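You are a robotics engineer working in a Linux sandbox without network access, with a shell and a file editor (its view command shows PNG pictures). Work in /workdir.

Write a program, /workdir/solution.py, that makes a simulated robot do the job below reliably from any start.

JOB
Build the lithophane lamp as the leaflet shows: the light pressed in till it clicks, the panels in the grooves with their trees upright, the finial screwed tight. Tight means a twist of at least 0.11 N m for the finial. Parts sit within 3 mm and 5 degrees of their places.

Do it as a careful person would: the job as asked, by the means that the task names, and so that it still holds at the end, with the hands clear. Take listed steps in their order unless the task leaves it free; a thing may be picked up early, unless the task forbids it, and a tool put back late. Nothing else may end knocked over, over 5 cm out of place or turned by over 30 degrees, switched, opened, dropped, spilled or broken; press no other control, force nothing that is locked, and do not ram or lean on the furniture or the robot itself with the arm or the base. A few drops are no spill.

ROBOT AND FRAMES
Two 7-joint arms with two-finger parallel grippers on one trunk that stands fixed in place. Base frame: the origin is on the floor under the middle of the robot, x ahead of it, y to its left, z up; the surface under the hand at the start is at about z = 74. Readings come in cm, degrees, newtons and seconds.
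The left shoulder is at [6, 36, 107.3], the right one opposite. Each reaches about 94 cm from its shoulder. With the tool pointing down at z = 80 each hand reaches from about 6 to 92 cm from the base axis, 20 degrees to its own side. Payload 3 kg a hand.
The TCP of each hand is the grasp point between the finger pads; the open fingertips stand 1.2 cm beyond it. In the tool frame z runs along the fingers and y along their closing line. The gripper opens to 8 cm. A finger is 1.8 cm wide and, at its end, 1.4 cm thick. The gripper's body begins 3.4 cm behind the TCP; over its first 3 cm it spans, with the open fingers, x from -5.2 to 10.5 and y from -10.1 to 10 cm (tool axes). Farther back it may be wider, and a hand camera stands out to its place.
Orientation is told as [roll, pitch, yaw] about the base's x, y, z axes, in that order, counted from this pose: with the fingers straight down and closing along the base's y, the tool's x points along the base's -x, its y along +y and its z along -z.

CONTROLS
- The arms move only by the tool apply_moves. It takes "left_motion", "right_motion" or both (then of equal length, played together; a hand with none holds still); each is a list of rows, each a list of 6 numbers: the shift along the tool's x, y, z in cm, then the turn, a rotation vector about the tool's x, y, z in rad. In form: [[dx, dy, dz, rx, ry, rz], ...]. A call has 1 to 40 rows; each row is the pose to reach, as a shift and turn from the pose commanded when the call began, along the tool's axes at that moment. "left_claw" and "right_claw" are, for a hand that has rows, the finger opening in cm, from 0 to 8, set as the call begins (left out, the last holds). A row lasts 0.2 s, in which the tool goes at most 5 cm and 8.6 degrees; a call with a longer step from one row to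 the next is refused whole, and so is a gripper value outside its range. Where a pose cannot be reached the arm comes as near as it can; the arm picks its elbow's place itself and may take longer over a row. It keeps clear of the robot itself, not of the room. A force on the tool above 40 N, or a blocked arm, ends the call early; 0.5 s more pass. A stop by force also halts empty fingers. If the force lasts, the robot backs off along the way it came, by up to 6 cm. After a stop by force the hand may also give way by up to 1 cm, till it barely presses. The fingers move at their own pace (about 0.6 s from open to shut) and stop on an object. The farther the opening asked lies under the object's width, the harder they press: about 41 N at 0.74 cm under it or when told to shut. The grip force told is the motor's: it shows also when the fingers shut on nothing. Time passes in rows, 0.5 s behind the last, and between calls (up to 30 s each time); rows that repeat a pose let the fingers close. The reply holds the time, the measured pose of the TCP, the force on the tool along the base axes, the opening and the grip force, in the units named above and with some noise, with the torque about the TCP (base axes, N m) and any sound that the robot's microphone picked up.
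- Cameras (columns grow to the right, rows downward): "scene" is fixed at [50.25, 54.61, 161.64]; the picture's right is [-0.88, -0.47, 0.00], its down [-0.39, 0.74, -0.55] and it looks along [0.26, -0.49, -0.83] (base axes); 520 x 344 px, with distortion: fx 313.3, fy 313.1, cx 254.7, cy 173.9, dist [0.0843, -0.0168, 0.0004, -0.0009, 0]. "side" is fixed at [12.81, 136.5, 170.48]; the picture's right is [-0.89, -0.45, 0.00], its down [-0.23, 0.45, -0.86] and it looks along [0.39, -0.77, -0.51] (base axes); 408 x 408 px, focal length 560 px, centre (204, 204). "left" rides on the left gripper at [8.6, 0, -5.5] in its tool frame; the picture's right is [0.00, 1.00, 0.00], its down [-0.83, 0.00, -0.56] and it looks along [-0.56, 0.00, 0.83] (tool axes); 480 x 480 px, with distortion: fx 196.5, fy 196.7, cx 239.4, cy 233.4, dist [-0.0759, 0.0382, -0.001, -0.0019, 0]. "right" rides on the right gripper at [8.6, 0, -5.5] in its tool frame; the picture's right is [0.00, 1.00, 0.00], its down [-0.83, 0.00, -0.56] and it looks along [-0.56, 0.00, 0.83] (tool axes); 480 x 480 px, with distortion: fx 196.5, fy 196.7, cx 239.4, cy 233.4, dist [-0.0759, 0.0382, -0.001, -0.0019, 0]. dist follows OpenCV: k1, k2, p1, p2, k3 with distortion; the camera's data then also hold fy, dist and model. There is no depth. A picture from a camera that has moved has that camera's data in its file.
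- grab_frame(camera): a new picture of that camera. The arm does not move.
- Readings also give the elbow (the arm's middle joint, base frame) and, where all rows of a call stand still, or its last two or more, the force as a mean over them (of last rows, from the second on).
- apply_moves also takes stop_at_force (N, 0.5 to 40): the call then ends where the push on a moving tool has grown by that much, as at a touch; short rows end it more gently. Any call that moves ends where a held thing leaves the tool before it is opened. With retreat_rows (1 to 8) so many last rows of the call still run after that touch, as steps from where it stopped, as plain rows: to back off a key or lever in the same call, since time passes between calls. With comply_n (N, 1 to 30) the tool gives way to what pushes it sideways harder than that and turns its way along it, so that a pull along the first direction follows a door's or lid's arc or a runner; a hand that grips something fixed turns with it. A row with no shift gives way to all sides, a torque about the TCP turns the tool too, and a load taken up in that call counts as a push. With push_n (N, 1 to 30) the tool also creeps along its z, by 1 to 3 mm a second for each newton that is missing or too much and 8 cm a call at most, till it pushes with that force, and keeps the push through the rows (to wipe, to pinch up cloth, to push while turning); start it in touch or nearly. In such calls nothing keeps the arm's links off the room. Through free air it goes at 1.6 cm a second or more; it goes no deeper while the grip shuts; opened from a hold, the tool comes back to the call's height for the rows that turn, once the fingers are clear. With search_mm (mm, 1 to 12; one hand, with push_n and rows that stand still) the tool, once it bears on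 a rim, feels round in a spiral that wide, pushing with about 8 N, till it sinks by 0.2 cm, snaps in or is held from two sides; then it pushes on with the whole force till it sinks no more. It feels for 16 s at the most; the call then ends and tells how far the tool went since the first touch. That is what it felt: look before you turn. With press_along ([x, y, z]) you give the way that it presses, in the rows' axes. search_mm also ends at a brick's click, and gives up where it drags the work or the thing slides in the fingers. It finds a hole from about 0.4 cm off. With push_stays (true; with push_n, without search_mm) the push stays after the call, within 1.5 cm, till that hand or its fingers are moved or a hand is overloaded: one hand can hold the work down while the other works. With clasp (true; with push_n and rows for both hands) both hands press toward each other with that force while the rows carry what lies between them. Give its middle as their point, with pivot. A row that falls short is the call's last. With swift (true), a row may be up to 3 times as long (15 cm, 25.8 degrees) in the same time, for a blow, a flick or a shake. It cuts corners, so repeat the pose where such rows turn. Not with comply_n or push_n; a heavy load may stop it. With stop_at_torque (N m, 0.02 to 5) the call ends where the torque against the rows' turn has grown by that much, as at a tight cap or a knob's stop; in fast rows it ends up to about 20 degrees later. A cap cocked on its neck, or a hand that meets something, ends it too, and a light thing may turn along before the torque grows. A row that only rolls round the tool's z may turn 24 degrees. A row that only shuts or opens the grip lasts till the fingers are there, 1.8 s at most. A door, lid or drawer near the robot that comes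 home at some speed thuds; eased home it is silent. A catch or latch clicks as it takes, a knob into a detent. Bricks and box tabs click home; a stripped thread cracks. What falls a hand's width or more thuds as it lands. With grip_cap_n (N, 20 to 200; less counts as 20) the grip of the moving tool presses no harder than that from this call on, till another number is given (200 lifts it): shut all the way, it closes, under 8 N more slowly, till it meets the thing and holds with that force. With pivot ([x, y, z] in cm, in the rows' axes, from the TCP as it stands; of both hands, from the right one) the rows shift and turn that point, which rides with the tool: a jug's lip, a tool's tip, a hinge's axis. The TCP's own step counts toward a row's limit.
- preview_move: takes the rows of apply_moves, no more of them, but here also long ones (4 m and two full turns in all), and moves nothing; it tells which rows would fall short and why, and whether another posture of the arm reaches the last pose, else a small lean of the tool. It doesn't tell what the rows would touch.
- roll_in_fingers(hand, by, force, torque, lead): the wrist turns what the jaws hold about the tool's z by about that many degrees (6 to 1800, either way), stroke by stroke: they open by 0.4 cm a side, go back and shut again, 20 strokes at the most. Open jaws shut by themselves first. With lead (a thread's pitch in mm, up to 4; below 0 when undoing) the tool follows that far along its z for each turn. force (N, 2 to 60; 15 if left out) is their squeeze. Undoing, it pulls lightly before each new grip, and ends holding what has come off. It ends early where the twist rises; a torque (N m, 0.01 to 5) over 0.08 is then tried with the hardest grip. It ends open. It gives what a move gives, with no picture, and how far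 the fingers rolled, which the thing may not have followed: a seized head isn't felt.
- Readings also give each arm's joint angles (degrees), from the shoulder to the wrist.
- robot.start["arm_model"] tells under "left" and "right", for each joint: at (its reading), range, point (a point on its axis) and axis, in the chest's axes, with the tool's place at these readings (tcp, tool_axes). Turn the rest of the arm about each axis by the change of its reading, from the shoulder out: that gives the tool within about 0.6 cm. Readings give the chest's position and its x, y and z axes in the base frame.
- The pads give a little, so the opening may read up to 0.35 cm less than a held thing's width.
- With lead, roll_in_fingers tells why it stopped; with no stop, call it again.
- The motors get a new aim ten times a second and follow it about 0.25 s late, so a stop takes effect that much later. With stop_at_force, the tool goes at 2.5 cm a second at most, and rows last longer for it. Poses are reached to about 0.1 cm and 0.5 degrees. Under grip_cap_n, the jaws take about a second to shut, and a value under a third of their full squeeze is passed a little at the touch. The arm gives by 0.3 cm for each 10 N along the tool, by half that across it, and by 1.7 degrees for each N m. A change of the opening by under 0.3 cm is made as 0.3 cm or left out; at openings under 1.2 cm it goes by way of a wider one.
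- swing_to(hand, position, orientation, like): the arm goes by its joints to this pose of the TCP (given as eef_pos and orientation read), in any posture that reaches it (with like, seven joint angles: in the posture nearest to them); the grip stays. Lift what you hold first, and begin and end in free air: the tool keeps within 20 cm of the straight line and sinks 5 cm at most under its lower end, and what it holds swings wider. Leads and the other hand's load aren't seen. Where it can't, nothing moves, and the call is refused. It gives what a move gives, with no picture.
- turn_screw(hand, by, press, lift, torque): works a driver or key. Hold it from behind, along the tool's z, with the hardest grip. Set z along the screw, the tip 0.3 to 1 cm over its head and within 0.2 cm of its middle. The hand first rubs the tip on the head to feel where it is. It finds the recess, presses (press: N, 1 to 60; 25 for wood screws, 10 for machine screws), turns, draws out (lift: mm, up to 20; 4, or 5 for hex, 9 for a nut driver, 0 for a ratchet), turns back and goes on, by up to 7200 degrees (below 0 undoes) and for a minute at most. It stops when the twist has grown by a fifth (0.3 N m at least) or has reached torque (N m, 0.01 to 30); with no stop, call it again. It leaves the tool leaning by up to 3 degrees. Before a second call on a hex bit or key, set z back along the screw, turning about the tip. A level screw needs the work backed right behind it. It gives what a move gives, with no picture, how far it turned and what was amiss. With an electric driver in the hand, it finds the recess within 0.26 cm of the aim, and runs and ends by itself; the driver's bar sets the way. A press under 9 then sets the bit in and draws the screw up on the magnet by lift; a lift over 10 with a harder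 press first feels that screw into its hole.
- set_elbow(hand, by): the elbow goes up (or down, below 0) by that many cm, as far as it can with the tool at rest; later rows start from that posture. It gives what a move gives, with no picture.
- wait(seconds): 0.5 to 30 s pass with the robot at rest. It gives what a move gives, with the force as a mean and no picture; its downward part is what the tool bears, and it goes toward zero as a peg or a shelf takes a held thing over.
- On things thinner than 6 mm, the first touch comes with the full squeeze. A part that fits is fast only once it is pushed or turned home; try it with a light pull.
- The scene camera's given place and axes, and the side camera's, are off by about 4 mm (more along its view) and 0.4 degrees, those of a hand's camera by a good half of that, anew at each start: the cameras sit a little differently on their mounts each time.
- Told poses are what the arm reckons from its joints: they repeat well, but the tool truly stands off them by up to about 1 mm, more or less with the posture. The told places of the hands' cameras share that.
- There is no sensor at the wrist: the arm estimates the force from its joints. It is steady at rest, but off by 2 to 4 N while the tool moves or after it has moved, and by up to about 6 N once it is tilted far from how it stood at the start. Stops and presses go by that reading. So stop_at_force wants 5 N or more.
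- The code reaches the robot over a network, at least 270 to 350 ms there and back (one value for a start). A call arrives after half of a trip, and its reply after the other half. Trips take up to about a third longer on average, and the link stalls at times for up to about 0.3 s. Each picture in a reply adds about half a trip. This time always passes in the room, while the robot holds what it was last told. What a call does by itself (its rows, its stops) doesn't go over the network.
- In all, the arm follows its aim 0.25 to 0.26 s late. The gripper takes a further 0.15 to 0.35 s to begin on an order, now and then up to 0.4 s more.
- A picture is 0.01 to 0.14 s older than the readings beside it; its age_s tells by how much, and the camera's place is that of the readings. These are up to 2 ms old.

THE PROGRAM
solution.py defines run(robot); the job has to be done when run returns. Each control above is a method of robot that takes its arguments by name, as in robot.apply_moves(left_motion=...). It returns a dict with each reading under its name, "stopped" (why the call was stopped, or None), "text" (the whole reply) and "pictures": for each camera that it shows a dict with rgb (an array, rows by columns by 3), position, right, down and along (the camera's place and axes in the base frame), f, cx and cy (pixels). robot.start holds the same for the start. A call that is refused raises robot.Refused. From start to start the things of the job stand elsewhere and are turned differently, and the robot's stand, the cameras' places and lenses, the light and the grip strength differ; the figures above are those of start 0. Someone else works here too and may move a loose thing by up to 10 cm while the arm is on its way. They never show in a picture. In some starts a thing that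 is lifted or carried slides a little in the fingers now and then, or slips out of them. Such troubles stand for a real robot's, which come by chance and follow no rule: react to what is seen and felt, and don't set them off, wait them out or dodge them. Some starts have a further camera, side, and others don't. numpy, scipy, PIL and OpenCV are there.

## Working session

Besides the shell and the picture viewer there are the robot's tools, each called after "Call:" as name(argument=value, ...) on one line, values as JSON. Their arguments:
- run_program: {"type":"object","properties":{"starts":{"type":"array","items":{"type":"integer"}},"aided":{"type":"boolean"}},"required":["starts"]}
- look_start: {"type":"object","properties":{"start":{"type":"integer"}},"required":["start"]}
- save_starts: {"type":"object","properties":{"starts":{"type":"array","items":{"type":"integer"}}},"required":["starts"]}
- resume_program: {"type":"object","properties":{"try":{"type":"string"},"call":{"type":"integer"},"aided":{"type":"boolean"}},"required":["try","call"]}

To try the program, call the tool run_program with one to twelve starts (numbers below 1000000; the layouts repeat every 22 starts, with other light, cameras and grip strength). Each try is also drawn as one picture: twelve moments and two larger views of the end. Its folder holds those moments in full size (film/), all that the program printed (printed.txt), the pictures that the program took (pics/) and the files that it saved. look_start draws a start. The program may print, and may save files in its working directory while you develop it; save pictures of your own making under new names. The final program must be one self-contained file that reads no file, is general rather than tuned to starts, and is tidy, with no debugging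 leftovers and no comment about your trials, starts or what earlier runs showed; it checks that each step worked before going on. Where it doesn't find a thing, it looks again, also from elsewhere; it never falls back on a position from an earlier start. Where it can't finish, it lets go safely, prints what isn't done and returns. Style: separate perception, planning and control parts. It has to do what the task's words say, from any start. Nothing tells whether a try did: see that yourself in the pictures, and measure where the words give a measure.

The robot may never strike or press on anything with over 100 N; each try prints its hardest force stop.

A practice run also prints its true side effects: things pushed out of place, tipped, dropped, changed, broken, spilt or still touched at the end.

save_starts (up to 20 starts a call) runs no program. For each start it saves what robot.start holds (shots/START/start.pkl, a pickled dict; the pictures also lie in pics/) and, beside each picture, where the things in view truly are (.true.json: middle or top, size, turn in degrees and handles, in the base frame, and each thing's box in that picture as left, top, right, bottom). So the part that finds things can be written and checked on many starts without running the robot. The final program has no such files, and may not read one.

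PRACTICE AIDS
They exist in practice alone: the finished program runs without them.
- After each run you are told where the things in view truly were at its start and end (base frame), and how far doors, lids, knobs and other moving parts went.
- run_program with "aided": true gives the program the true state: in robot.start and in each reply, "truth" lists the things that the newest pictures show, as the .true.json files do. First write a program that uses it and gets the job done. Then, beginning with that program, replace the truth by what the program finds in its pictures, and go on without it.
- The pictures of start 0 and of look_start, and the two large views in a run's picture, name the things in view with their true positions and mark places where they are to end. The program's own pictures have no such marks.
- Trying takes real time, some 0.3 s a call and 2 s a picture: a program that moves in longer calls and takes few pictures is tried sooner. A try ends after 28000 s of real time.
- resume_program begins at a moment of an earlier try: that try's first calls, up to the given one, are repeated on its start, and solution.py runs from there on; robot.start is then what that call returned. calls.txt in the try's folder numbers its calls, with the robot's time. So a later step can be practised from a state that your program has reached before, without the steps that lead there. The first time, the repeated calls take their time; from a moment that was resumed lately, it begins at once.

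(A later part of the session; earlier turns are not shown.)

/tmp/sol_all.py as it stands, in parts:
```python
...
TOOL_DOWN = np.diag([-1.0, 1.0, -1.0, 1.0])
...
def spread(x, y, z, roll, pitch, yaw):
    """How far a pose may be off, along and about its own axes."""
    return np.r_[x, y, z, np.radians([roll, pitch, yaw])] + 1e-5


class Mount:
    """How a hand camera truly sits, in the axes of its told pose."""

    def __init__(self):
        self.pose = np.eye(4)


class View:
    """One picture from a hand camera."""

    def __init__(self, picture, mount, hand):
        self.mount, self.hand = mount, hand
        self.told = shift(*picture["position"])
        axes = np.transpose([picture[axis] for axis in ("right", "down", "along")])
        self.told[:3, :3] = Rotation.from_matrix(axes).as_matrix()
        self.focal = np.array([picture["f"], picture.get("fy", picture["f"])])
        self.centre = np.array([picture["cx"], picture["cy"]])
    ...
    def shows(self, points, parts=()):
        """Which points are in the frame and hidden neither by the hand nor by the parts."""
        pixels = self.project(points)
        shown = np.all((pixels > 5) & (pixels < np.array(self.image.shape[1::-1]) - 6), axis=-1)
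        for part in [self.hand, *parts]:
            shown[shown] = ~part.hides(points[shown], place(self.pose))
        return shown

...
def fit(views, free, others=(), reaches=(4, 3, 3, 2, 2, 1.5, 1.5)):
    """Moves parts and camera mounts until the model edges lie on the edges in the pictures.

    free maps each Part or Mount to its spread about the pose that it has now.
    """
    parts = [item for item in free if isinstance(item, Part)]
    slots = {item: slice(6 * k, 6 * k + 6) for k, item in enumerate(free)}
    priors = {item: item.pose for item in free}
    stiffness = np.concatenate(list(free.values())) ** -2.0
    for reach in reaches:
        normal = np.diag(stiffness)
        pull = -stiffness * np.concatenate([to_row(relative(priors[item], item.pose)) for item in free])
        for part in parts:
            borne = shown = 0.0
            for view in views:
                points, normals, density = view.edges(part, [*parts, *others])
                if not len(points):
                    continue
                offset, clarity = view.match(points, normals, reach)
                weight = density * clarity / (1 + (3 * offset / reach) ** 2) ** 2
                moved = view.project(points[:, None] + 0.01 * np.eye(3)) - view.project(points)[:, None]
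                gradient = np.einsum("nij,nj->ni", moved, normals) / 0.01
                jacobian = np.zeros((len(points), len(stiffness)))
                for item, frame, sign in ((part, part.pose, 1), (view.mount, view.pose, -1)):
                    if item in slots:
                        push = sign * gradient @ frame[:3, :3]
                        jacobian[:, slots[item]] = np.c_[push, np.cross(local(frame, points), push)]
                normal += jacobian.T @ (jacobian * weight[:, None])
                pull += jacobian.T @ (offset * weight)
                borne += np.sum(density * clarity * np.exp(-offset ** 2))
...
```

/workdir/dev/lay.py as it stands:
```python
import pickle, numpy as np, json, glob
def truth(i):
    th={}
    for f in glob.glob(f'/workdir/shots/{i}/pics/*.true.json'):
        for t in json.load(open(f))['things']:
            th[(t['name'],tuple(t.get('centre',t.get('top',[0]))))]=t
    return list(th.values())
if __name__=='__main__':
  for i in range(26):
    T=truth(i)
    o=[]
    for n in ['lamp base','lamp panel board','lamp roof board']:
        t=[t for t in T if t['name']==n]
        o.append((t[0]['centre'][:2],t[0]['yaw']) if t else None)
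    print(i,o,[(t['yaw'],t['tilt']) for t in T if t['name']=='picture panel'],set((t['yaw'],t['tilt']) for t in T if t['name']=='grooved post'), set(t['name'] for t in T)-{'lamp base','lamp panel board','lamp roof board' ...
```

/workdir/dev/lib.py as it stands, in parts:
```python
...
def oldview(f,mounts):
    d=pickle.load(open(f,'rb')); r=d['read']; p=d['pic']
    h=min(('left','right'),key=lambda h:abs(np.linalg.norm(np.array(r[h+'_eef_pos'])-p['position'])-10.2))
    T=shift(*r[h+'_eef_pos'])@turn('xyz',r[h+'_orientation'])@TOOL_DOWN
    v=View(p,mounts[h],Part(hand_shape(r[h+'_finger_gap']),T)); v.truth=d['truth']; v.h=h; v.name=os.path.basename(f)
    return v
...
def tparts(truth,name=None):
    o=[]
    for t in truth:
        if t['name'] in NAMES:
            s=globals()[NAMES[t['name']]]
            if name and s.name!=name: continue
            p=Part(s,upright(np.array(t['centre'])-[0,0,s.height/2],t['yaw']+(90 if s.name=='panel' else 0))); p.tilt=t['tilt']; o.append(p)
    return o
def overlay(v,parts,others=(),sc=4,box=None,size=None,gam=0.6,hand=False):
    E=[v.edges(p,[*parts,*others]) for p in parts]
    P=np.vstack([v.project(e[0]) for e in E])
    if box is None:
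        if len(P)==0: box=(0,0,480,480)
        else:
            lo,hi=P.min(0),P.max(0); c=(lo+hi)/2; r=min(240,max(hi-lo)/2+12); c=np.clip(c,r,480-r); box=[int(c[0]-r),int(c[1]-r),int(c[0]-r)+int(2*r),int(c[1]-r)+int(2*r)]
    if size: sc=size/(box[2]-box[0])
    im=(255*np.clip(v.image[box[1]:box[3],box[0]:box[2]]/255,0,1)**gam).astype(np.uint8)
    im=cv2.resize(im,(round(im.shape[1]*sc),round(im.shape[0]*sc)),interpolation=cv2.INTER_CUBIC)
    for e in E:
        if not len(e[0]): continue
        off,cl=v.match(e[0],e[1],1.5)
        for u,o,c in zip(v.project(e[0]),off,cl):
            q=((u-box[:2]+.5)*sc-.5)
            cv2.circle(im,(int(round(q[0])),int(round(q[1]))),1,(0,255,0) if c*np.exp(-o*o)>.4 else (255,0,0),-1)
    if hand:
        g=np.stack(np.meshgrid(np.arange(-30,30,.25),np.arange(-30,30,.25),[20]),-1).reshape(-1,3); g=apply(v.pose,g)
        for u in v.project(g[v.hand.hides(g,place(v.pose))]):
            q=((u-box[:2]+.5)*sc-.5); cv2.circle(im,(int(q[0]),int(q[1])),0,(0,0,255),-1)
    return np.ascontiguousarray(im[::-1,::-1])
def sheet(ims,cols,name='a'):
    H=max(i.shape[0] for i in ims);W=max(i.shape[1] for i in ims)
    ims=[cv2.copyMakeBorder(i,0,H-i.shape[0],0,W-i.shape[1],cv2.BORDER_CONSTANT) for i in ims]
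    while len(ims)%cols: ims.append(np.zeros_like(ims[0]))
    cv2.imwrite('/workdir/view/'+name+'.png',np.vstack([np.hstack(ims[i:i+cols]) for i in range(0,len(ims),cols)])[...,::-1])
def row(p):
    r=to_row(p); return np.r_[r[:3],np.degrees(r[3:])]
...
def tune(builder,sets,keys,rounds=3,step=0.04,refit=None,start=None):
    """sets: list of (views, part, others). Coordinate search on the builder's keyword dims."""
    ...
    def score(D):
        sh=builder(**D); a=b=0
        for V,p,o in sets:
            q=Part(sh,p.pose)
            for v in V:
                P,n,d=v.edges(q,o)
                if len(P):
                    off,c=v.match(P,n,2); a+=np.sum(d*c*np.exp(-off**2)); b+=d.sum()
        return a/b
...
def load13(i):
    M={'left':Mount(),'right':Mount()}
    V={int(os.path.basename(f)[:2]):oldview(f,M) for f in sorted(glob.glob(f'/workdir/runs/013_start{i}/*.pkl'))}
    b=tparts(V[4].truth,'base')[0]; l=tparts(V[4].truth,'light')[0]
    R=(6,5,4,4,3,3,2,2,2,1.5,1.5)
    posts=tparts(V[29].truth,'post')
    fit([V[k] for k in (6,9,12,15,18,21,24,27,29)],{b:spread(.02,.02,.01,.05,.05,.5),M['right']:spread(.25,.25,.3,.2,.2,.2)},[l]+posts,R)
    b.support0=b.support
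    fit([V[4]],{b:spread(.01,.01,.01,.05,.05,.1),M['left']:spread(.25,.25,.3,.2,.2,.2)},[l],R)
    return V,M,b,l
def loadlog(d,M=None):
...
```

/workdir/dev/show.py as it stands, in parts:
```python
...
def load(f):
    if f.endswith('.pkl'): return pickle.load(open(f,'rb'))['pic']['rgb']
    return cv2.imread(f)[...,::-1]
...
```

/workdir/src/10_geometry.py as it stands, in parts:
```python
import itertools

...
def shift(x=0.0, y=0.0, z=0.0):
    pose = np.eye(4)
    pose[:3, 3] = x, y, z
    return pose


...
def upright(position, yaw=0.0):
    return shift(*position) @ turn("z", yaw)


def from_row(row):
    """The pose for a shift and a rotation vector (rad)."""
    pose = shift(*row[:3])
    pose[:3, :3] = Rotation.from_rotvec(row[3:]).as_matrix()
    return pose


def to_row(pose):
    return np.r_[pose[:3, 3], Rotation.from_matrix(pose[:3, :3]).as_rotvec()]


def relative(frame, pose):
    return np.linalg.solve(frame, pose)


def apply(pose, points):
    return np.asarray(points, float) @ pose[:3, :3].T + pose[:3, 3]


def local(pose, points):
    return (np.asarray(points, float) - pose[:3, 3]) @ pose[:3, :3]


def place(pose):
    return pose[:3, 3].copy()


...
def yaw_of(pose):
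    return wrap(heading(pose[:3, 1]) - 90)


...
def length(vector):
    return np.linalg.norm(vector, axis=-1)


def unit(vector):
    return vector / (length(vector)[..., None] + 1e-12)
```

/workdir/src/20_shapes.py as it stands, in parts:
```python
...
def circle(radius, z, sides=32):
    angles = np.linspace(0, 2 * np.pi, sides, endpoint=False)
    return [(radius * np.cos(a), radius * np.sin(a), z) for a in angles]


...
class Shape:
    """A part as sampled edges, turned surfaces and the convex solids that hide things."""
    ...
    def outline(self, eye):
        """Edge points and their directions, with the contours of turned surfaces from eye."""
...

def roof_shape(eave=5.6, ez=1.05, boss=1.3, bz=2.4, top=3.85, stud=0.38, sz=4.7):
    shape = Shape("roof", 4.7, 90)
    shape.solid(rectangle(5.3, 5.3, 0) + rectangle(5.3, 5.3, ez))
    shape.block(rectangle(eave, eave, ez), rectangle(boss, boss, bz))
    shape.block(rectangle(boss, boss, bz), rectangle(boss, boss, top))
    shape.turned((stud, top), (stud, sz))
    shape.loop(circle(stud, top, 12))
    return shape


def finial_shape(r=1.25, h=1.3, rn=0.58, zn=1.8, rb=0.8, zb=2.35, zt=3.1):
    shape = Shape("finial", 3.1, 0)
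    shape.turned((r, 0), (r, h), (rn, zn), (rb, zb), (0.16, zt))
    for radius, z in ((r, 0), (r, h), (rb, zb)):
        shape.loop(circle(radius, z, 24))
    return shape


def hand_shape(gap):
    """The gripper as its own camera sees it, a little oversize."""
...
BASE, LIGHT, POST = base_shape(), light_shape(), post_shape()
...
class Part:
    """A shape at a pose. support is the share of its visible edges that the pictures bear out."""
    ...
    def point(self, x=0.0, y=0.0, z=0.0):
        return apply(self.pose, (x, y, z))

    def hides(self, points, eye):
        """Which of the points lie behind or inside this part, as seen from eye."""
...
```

View /workdir/view/a.png

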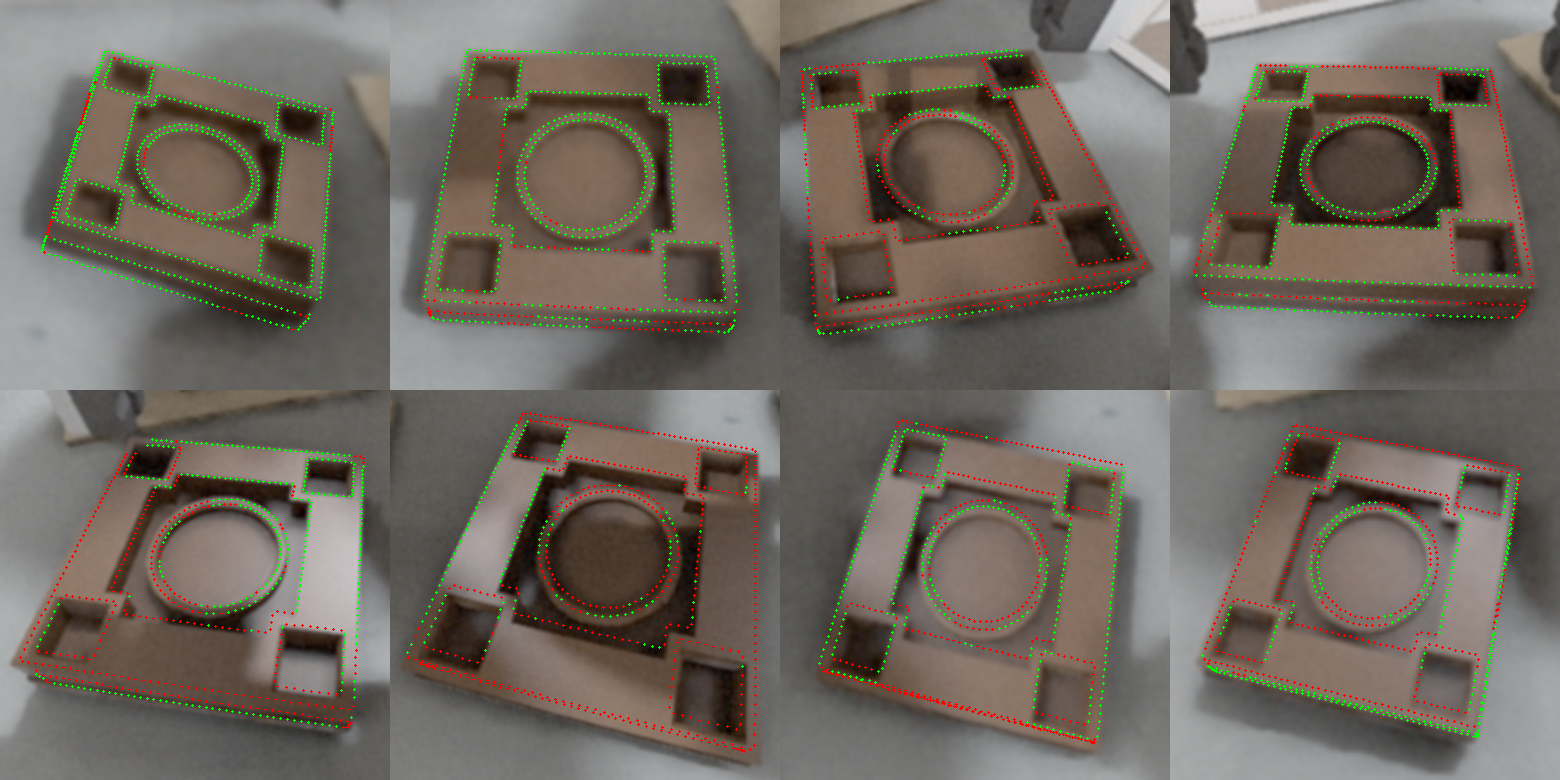

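```bash
cd /workdir && sed -i 's/^import itertools$/import functools\nimport itertools/' src/10_geometry.py && cat > src/30_fit.py <<'EOF'
# --------------------------------------------------------------------------------------
# Perception
# --------------------------------------------------------------------------------------

EDGE_DIRECTIONS = 12


def spread(x, y, z, roll, pitch, yaw):
    """How far a pose may be off, along and about its own axes."""
    return np.r_[x, y, z, np.radians([roll, pitch, yaw])] + 1e-5


def sample(image, pixels):
    pixels = np.atleast_2d(pixels[..., 0]), np.atleast_2d(pixels[..., 1])
    return cv2.remap(image, *np.float32(pixels), cv2.INTER_CUBIC, borderMode=cv2.BORDER_REPLICATE)


def clarity(step, brightness):
    """From 0 for grain to 1 for a plain edge."""
    return step ** 2 / (step ** 2 + (0.04 * (brightness + 60)) ** 2)


class Mount:
    """How a hand camera truly sits, in the axes of its told pose."""

    def __init__(self):
        self.pose = np.eye(4)


class View:
    """One picture from a hand camera."""

    def __init__(self, picture, mount, hand):
        self.mount, self.hand = mount, hand
        self.told = shift(*picture["position"])
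        axes = np.transpose([picture[axis] for axis in ("right", "down", "along")])
        self.told[:3, :3] = Rotation.from_matrix(axes).as_matrix()
        self.focal = np.array([picture["f"], picture.get("fy", picture["f"])])
        self.centre = np.array([picture["cx"], picture["cy"]])
        self.distortion = picture.get("dist", np.zeros(5))
        self.image = cv2.GaussianBlur(np.asarray(picture["rgb"], np.float32), (0, 0), 0.6)
        self.size = np.array(self.image.shape[1::-1])

    @property
    def pose(self):
        return self.told @ self.mount.pose

    def project(self, points):
        x, y, depth = np.moveaxis(local(self.pose, points), -1, 0)
        x, y = x / np.maximum(depth, 0.1), y / np.maximum(depth, 0.1)
        k1, k2, p1, p2, k3 = self.distortion
        r2 = np.minimum(x * x + y * y, 4)
        gain = 1 + r2 * (k1 + r2 * (k2 + r2 * k3))
        bent = [x * gain + 2 * p1 * x * y + p2 * (r2 + 2 * x * x),
                y * gain + 2 * p2 * x * y + p1 * (r2 + 2 * y * y)]
        return np.stack(bent, -1) * self.focal + self.centre

    def rates(self, points):
        """Pixels that each point moves for a centimetre along each base axis."""
        return (self.project(points[:, None] + 0.01 * np.eye(3)) - self.project(points)[:, None]) / 0.01

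    def shows(self, points, parts=()):
        """Which points are in the frame and hidden neither by the hand nor by the parts."""
        pixels = self.project(points)
        shown = np.all((pixels > 5) & (pixels < self.size - 6), axis=-1)
        for part in [self.hand, *parts]:
            shown[shown] = ~part.hides(points[shown], place(self.pose))
        return shown

    def edges(self, part, others=()):
        """The part's visible edge points, their normals in the picture and their weights."""
        points, directions = part.shape.outline(local(part.pose, place(self.pose)))
        ahead, points = apply(part.pose, points + 0.01 * directions), apply(part.pose, points)
        tangents = (self.project(ahead) - self.project(points)) / 0.01
        shown = self.shows(points, {part, *others})
        weights = np.minimum(length(tangents) * Shape.SPACING / 3, 1)
        return points[shown], unit(tangents[shown])[:, ::-1] * (1, -1), weights[shown]

    @functools.cached_property
    def edge_maps(self):
        """For each direction, how much more edge there is at a pixel than round it."""
        brightness = length(self.image)
        maps = []
        for angle in np.arange(EDGE_DIRECTIONS) * np.pi / EDGE_DIRECTIONS:
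            y, x = np.mgrid[-4:5, -4:5]
            across, along = x * np.cos(angle) + y * np.sin(angle), y * np.cos(angle) - x * np.sin(angle)
            kernel = across * np.exp(-across ** 2 - along ** 2 / 8)
            step = length(cv2.filter2D(self.image, -1, kernel / np.sum(kernel * across)))
            maps.append(step)
        maps = np.array(maps)
        maps = clarity(maps, brightness) * (maps / (maps.max(axis=0) + 1e-6)) ** 4
        return np.array([cv2.GaussianBlur(m, (0, 0), 0.6) - cv2.GaussianBlur(m, (0, 0), 4) for m in maps])

    def evidence(self, pixels, normals):
        columns, rows = np.moveaxis(np.clip(pixels + 0.5, 0, self.size - 1).astype(int), -1, 0)
        bins = np.round(np.arctan2(normals[:, 1], normals[:, 0]) / np.pi * EDGE_DIRECTIONS).astype(int)
        return self.edge_maps[bins % EDGE_DIRECTIONS, rows, columns]

    def best_slide(self, pixels, normals, weights, reach):
        """The shift of a whole outline, by up to reach pixels, that meets the most edges."""
        slides = np.mgrid[-reach:reach + 1, -reach:reach + 1].reshape(2, -1).T
        scores = self.evidence(pixels + slides[:, None], normals) @ weights
        return slides[np.argmax(scores * (1 - 0.2 * (length(slides) / reach) ** 2))]

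    def match(self, pixels, normals):
        """The offset from each pixel to the nearest edge along its normal, and that edge's clarity."""
        offsets = np.arange(-3.5, 3.6, 0.5)
        across = pixels[:, None] + normals[:, None] * offsets[:, None]
        along = normals[:, None, ::-1] * (1, -1)
        colours = np.mean([sample(self.image, across + along * k) for k in range(-2, 3)], axis=0)
        light = np.maximum(colours, 0) ** 1.4
        step = length(light[:, 2:] - light[:, :-2])
        before, middle, after, offsets = step[:, :-2], step[:, 1:-1], step[:, 2:], offsets[2:-2]
        clear = clarity(length(colours[:, 3:-1] - colours[:, 1:-3]), length(colours[:, 2:-2]))
        clear *= (middle >= before) & (middle > after)
        best = np.arange(len(pixels)), np.argmax(clear * np.exp(-(offsets / 2) ** 2), axis=1)
        peak = 0.25 * (after - before)[best] / np.maximum((2 * middle - before - after)[best], 1e-6)
        return offsets[best[1]] + np.clip(peak, -0.25, 0.25), clear[best]


def fit(views, free, others=(), reach=0):
    """Moves parts and camera mounts until the model edges lie on the edges in the pictures.

    free maps each Part or Mount to its spread about the pose that it has now; the outlines
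    may be off by up to reach pixels to begin with.
    """
    parts = [item for item in free if isinstance(item, Part)]
    slots = {item: slice(6 * k, 6 * k + 6) for k, item in enumerate(free)}
    priors = {item: item.pose for item in free}
    stiffness = np.concatenate(list(free.values())) ** -2.0
    for search, tolerance in ((reach, 2), (reach // 2, 2), (0, 1.5), (0, 1.2), (0, 1), (0, 1), (0, 1)):
        normal = np.diag(stiffness)
        pull = -stiffness * np.concatenate([to_row(relative(priors[item], item.pose)) for item in free])
        for part in parts:
            borne = shown = 0.0
            for view in views:
                points, normals, weights = view.edges(part, [*parts, *others])
                if not len(points):
                    continue
                pixels = view.project(points)
                slide = view.best_slide(pixels, normals, weights, search) if search else np.zeros(2)
                offset, clear = view.match(pixels + slide, normals)
                borne += np.sum(weights * clear * np.exp(-offset ** 2))
                shown += np.sum(weights)
                weights = 2 * weights * clear / (1 + (offset / tolerance) ** 2) ** 2
                gradient = np.einsum("nij,nj->ni", view.rates(points), normals)
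                jacobian = np.zeros((len(points), len(stiffness)))
                for item, frame, sign in ((part, part.pose, 1), (view.mount, view.pose, -1)):
                    if item in slots:
                        push = sign * gradient @ frame[:3, :3]
                        jacobian[:, slots[item]] = np.c_[push, np.cross(local(frame, points), push)]
                normal += jacobian.T @ (jacobian * weights[:, None])
                pull += jacobian.T @ ((offset + normals @ slide) * weights)
            part.support = borne / (shown + 3)
        step = np.linalg.solve(normal, pull)
        for item, slot in slots.items():
            item.pose = item.pose @ from_row(step[slot])


EOF
sed -i 's/off,cl=v.match(e\[0\],e\[1\],1.5)/off,cl=v.match(v.project(e[0]),e[1])/; s/off,c=v.match(P,n,2)/off,c=v.match(v.project(P),n)/' dev/lib.py
cat > /tmp/t4.py <<'EOF'
import sys; sys.path.insert(0,'/workdir/dev')
from lib import *
import time
SR=[];SF=[];SL=[]
for i in (11,12,13):
    V,M,log=loadlog(f'runs/014_start{i}')
    b=tparts(V[2].truth,'base')[0]; t=b.pose
    for S in ([3,4,5,6],[1,2,3,5,7],[2,3,4,5,6,7,8],[1,2,3,4,5,6,7,8]):
        b.pose=t@upright((.3,-.3,0),2); M['left'].pose=np.eye(4); t0=time.time()
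        fit([V[k] for k in S],{b:spread(1,1,.07,.05,.05,5),M['left']:spread(.2,.2,.35,.25,.25,.25)},reach=12)
        print(i,place(b.pose)-place(t),round(yaw_of(b.pose)-yaw_of(t),2),round(b.support,2),'mount',row(M['left'].pose),round(time.time()-t0,1))
    o=[]
    for v in V[1:9]:
        q=Part(BASE,b.pose); fit([v],{q:spread(1,1,0,.05,.05,5)}); o.append(place(q.pose)-place(b.pose))
    print(np.array(o).T[:2])
    SF.append((V[9:13] if i<13 else V[10:13],tparts(V[11].truth,'finial')[0],[])); SR.append((V[13:17],tparts(V[14].truth,'roof')[0],[])); SL.append((V[10:13],tparts(V[9].truth,'light')[0],[SF[-1][1]]))
def refit(S):
    for V,r,o in S:
        t=r.pose=tparts(V[1].truth,r.shape.name)[0].pose
        fit(V,{r:spread(.2,.2,.05,.1,.1,1 if r.shape.name=='roof' else 0)},o,reach=4); print('   ',place(r.pose)-place(t),r.pose[2,3].round(2),end='')
    print()
tune(roof_shape,SR,['eave','ez','boss','bz','top','stud'],3,refit=lambda:refit(SR))
tune(finial_shape,SF,['r','h','rn','zn','rb','zb','zt'],3,refit=lambda:refit(SF))
tune(light_shape,SL,['r','h','lens'],3,refit=lambda:refit(SL))
EOF
python /tmp/t4.py
```

```text
11 [ 0.153 -0.026  0.02 ] 0.19 0.62 mount [ 0.133  0.181  0.36   0.067  0.159 -0.029] 1.0
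11 [ 0.124 -0.018  0.025] -0.06 0.7 mount [ 0.139 -0.026  0.438 -0.624  0.095  0.081] 0.8
11 [0.148 0.01  0.026] 0.22 0.68 mount [ 0.163 -0.001  0.42  -0.596  0.074 -0.149] 0.6
11 [0.15  0.011 0.021] 0.15 0.7 mount [ 0.151  0.024  0.449 -0.518  0.098 -0.082] 0.5
[[ 0.071 -0.019 -0.018  0.006  0.001  0.019  0.009  0.005]
 [-0.063  0.004  0.008 -0.006 -0.002  0.008 -0.012  0.049]]
12 [-0.079 -0.027 -0.028] 0.49 0.6 mount [ 0.203  0.154 -0.374 -0.065 -0.008 -0.055] 0.8
12 [-0.059 -0.065 -0.022] 0.08 0.76 mount [ 0.101  0.093 -0.43  -0.252  0.203  0.279] 0.8
12 [-0.042 -0.036 -0.027] 0.27 0.77 mount [ 0.178  0.076 -0.441 -0.277  0.08   0.006] 0.6
12 [-0.042 -0.039 -0.031] 0.22 0.77 mount [ 0.168  0.083 -0.436 -0.249  0.105  0.071] 0.6
[[ 0.042 -0.03  -0.008  0.02   0.022 -0.002 -0.003  0.022]
 [-0.048 -0.01  -0.003  0.002 -0.022  0.023 -0.007 -0.002]]
13 [-0.022  0.115 -0.027] 0.54 0.63 mount [ 0.004  0.189 -0.375 -0.446 -0.126 -0.093] 1.0
13 [-0.038  0.111 -0.02 ] 0.42 0.58 mount [-0.124  0.223 -0.378 -0.345  0.241  0.097] 0.9
13 [-0.033  0.117 -0.02 ] 0.41 0.6 mount [-0.101  0.192 -0.375 -0.452  0.221  0.18 ] 0.8
13 [-0.034  0.116 -0.02 ] 0.38 0.6 mount [-0.091  0.188 -0.376 -0.464  0.187  0.194] 0.6
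[[-0.007 -0.017 -0.018  0.01   0.028  0.006 -0.082 -0.033]
 [ 0.009  0.037 -0.017 -0.015 -0.029  0.009  0.049  0.043]]
    [0.041 0.021 0.029] 74.58    [-0.033 -0.018 -0.006] 74.54    [-0.118  0.116 -0.057] 74.49
0.659 {'eave': 5.646, 'ez': 1.047, 'boss': 1.288, 'bz': 2.379, 'top': 3.84, 'stud': 0.337}
    [0.039 0.02  0.029] 74.58    [-0.035 -0.018 -0.005] 74.54    [-0.121  0.116 -0.056] 74.49
0.66 {'eave': 5.644, 'ez': 1.049, 'boss': 1.289, 'bz': 2.376, 'top': 3.84, 'stud': 0.347}
    [0.038 0.02  0.03 ] 74.58    [-0.036 -0.018 -0.005] 74.54    [-0.122  0.116 -0.056] 74.49
0.66 {'eave': 5.643, 'ez': 1.05, 'boss': 1.288, 'bz': 2.376, 'top': 3.841, 'stud': 0.344}
    [ 0.091 -0.005  0.016] 74.57    [-0.026 -0.031 -0.001] 74.55    [ 0.026  0.099 -0.06 ] 74.49
0.693 {'r': 1.228, 'h': 1.29, 'rn': 0.61, 'zn': 1.825, 'rb': 0.837, 'zb': 2.388, 'zt': 3.18}
    [ 0.088 -0.004  0.029] 74.58    [-0.03  -0.031  0.014] 74.56    [ 0.024  0.106 -0.051] 74.5
0.719 {'r': 1.234, 'h': 1.274, 'rn': 0.622, 'zn': 1.745, 'rb': 0.815, 'zb': 2.382, 'zt': 3.21}
    [ 0.087 -0.004  0.037] 74.59    [-0.03  -0.031  0.022] 74.57    [ 0.02   0.106 -0.043] 74.51
0.725 {'r': 1.236, 'h': 1.268, 'rn': 0.625, 'zn': 1.738, 'rb': 0.811, 'zb': 2.369, 'zt': 3.197}
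    [ 0.04  -0.004  0.087] 74.69    [-0.009 -0.08   0.002] 74.6    [-0.057  0.113 -0.078] 74.52
0.523 {'r': 2.265, 'h': 1.959, 'lens': 1.82}
    [ 0.09  -0.003  0.081] 74.68    [ 0.023 -0.077  0.005] 74.61    [ 0.011  0.116 -0.081] 74.52
0.549 {'r': 2.292, 'h': 1.934, 'lens': 1.805}
    [ 0.108 -0.001  0.086] 74.69    [ 0.043 -0.075  0.01 ] 74.61    [ 0.036  0.117 -0.077] 74.52
0.559 {'r': 2.301, 'h': 1.918, 'lens': 1.824}
```

```bash
cd /workdir && sed -i 's/r=1.25, h=1.3, rn=0.58, zn=1.8, rb=0.8, zb=2.35, zt=3.1/r=1.24, h=1.25, rn=0.62, zn=1.72, rb=0.81, zb=2.35, zt=3.15/; s/eave=5.6, ez=1.05, boss=1.3, bz=2.4, top=3.85, stud=0.38/eave=5.63, ez=1.0, boss=1.3, bz=2.35, top=3.8, stud=0.36/' src/20_shapes.py && sed -i 's/((reach, 2), (reach \/\/ 2, 2), (0, 1.5)/((reach, 2), (reach, 2), (reach \/\/ 2, 2), (0, 1.5)/' src/30_fit.py && sed -i "s/p=Part(s,upright(np.array(t\['centre'\])-\[0,0,s.height\/2\]/p=Part(s,upright(np.r_[t['centre'][:2],t['foot_top_z'][0] if t['tilt']==0 and s.name in('roof','finial') else t['centre'][2]-s.height\/2]/" dev/lib.py && cat > /tmp/t5.py <<'EOF'
import sys; sys.path.insert(0,'/workdir/dev')
from lib import *
from lay import truth
import collections
C=collections.defaultdict(list)
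def add(v,parts):
    med=np.median(length(v.image[:380]))
    for p in parts:
        P=p.shape.outline(np.array([9,9,9.]))[0]; c=np.array([0,0,p.shape.height/2]); P=apply(p.pose,c+.6*(P-c))
        ok=v.shows(P,[q for q in parts if q is not p])
        if ok.mean()<.5: continue
        col=sample(v.image,v.project(P[ok]))[0]; l=np.log(np.maximum(col,0)+8)
        C[p.shape.name].append(np.median(np.c_[l[:,0]-l[:,1],l[:,1]-l[:,2],np.log(length(col)/med)],0))
    for t in v.truth:
        if 'roof board' in t['name'] or t['name']=='lamp base':
            P=np.array([t['centre']])+([0,-3,0] if 'board' in t['name'] else [-15,0,0])
            if v.shows(P,parts).all():
                col=sample(v.image,v.project(P))[0]; l=np.log(col+8); C['board' if 'board' in t['name'] else 'table'].append(np.median(np.c_[l[:,0]-l[:,1],l[:,1]-l[:,2],np.log(length(col)/med)],0))
for i in range(40):
    s=pickle.load(open(f'shots/{i}/start.pkl','rb'))
    for h in('left','right'):
        v=View(s['pictures'][h],Mount(),Part(hand_shape(8),shift(*s[h+'_eef_pos'])@TOOL_DOWN)); v.truth=truth(i); add(v,tparts(v.truth))
for f in glob.glob('runs/013*/*hover.pkl'):
    v=oldview(f,{'left':Mount(),'right':Mount()}); add(v,tparts(v.truth))
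for k,a in C.items(): print(k,len(a)); print(np.percentile(a,[0,5,50,95,100],axis=0).T)
V,M,log=loadlog('runs/014_start11'); V2,M,log=loadlog('runs/014_start13')
sheet([np.clip(v.image[::-1,::-1],0,255).astype(np.uint8)[80:] for v in (V[0],V[1],V[17],V2[0],V2[1],V2[18])],3)
EOF
python /tmp/t5.py
```

```text
base 69
[[ 0.217  0.236  0.303  0.355  0.39 ]
 [ 0.146  0.204  0.279  0.366  0.377]
 [-2.033 -1.778 -1.034 -0.724 -0.61 ]]
post 341
[[-0.062  0.006  0.069  0.126  0.165]
 [-0.004  0.049  0.152  0.221  0.259]
 [-2.25  -1.777 -1.337 -0.948 -0.734]]
panel 419
[[-0.021  0.022  0.081  0.14   0.198]
 [ 0.089  0.119  0.192  0.287  0.332]
 [-1.252 -1.022 -0.43   0.01   0.192]]
light 83
[[-0.021 -0.     0.042  0.077  0.108]
 [ 0.057  0.1    0.167  0.246  0.289]
 [ 0.272  0.31   0.4    0.524  0.587]]
finial 85
[[ 0.145  0.158  0.194  0.236  0.271]
 [ 0.537  0.594  0.686  0.873  0.916]
 [-0.273 -0.207 -0.014  0.113  0.148]]
table 73
[[-0.066 -0.046  0.012  0.056  0.082]
 [-0.027  0.002  0.064  0.107  0.124]
 [-1.011 -0.903 -0.658  0.127  0.157]]
board 70
[[ 0.016  0.049  0.087  0.138  0.142]
 [ 0.172  0.176  0.216  0.263  0.275]
 [-0.591 -0.499  0.224  0.341  0.365]]
roof 47
[[ 0.207  0.23   0.271  0.313  0.352]
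 [ 0.181  0.197  0.251  0.294  0.322]
 [-0.838 -0.78  -0.653 -0.451 -0.427]]
```

View /workdir/view/a.png

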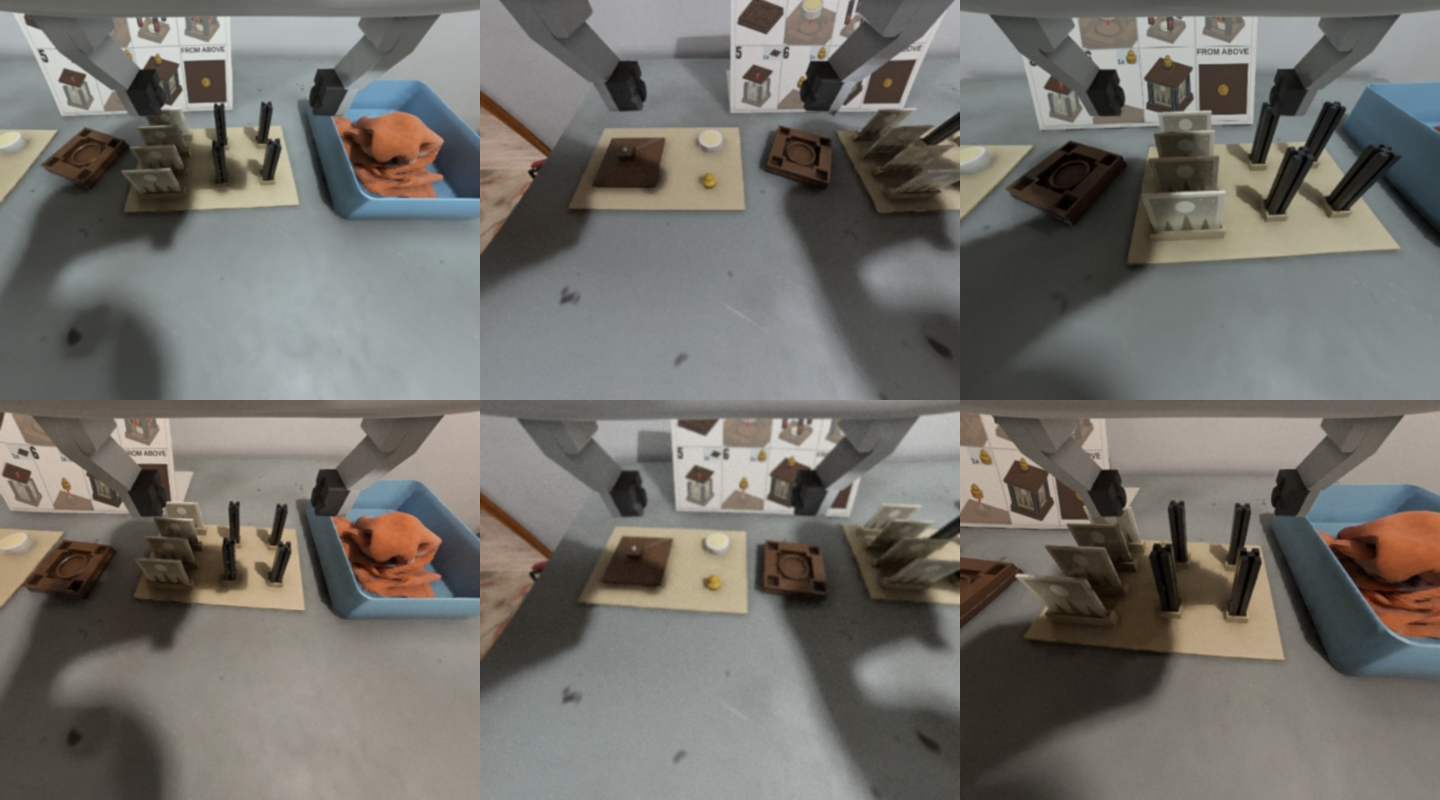

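```bash
cd /workdir && cat > /tmp/t6.py <<'EOF'
import sys; sys.path.insert(0,'/workdir/dev')
from lib import *
ims=[]
for i in (3,7):
    V,M,b,l=load13(i); acc=[]
    for k in (18,21,24,27):
        v=V[k]; p=min(tparts(v.truth,'panel'),key=lambda p:length(p.point(0,0,7)-place(v.hand.pose))); t=p.pose
        fit([v],{p:spread(.2,.2,.2,1,2,2)},reach=4); print(row(relative(t,p.pose)),p.support)
        s=np.sign(local(p.pose,place(v.pose))[0])
        y=(np.arange(760)+.5)/100-3.8; z=8.2-(np.arange(840)+.5)/100
        P=apply(p.pose,np.stack(np.broadcast_arrays(s*.15,s*y[None],z[:,None]),-1))
        acc.append(sample(v.image,v.project(P)))
    im=np.mean(acc,0); lo,hi=np.percentile(im[60:-60,60:-60],[.5,99.5]); im=np.clip((im-lo)/(hi-lo)*200+30,0,255).astype(np.uint8)
    for a in np.arange(-3.5,3.6,.5):
        for c in np.arange(0,8.1,.5): cv2.circle(im,(int((a+3.8)*100),int((8.2-c)*100)),3 if a%1==0 and c%1==0 else 1,(255,0,0),-1)
    ims.append(im)
sheet(ims,2)
EOF
python /tmp/t6.py
```

```text
Traceback (most recent call last):
  File "/tmp/t6.py", line 5, in <module>
    V,M,b,l=load13(i); acc=[]
            ~~~~~~^^^
  File "/workdir/dev/lib.py", line 80, in load13
    fit([V[k] for k in (6,9,12,15,18,21,24,27,29)],{b:spread(.02,.02,.01,.05,.05,.5),M['right']:spread(.25,.25,.3,.2,.2,.2)},[l]+posts,R)
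    ~~~^^^^^^^^^^^^^^^^^^^^^^^^^^^^^^^^^^^^^^^^^^^^^^^^^^^^^^^^^^^^^^^^^^^^^^^^^^^^^^^^^^^^^^^^^^^^^^^^^^^^^^^^^^^^^^^^^^^^^^^^^^^^^^^^^^
  File "/tmp/sol_all.py", line 382, in fit
    for search, tolerance in ((reach, 2), (reach, 2), (reach // 2, 2), (0, 1.5), (0, 1.2), (0, 1), (0, 1), (0, 1)):
                                                       ~~~~~~^^~~
TypeError: unsupported operand type(s) for //: 'tuple' and 'int'
```

View /workdir/view/a.png

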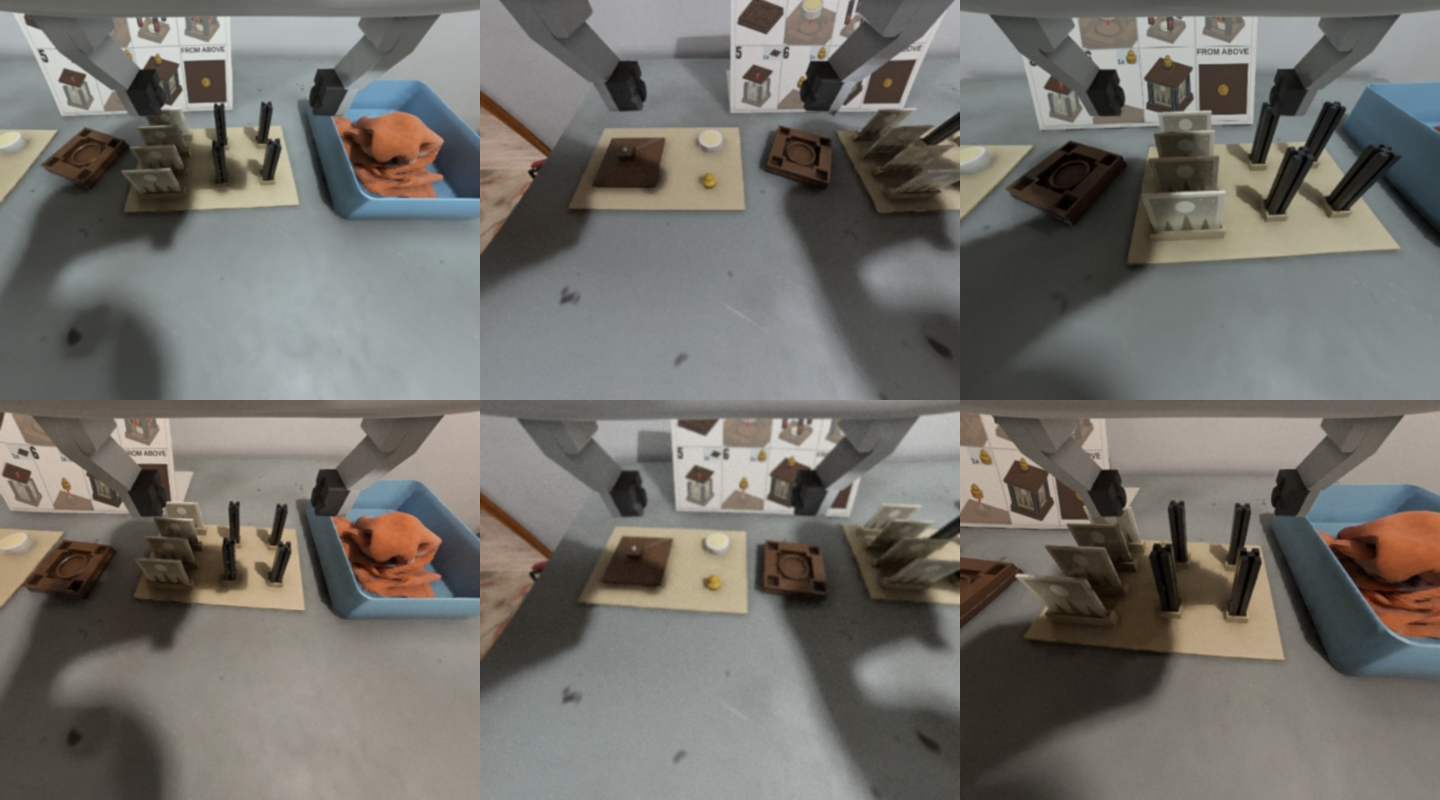

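```bash
cd /workdir && sed -i 's/    R=(6,5,4,4,3,3,2,2,2,1.5,1.5)/    R=8/' dev/lib.py && python /tmp/t6.py
```

```text
[-0.046 -0.116  0.155 -0.273 -0.533  0.061] 0.7108219436076061
[-0.143  0.01   0.023 -0.25  -1.372 -0.421] 0.6860376130517585
[-0.313 -0.067  0.105 -0.651 -0.156  0.038] 0.7599149014660472
[-0.078 -0.127  0.071 -0.04   0.243 -0.509] 0.8307639446903866
[ 0.013  0.117  0.11  -0.067  0.006 -0.279] 0.7095410240326234
[ 0.084 -0.054  0.094 -0.155 -0.503  0.011] 0.8750133264819057
[ 0.025  0.017  0.051  0.085 -0.365 -0.541] 0.7339717800335769
[-0.1    0.168  0.077 -0.008  0.439 -0.541] 0.8373635274363633
```

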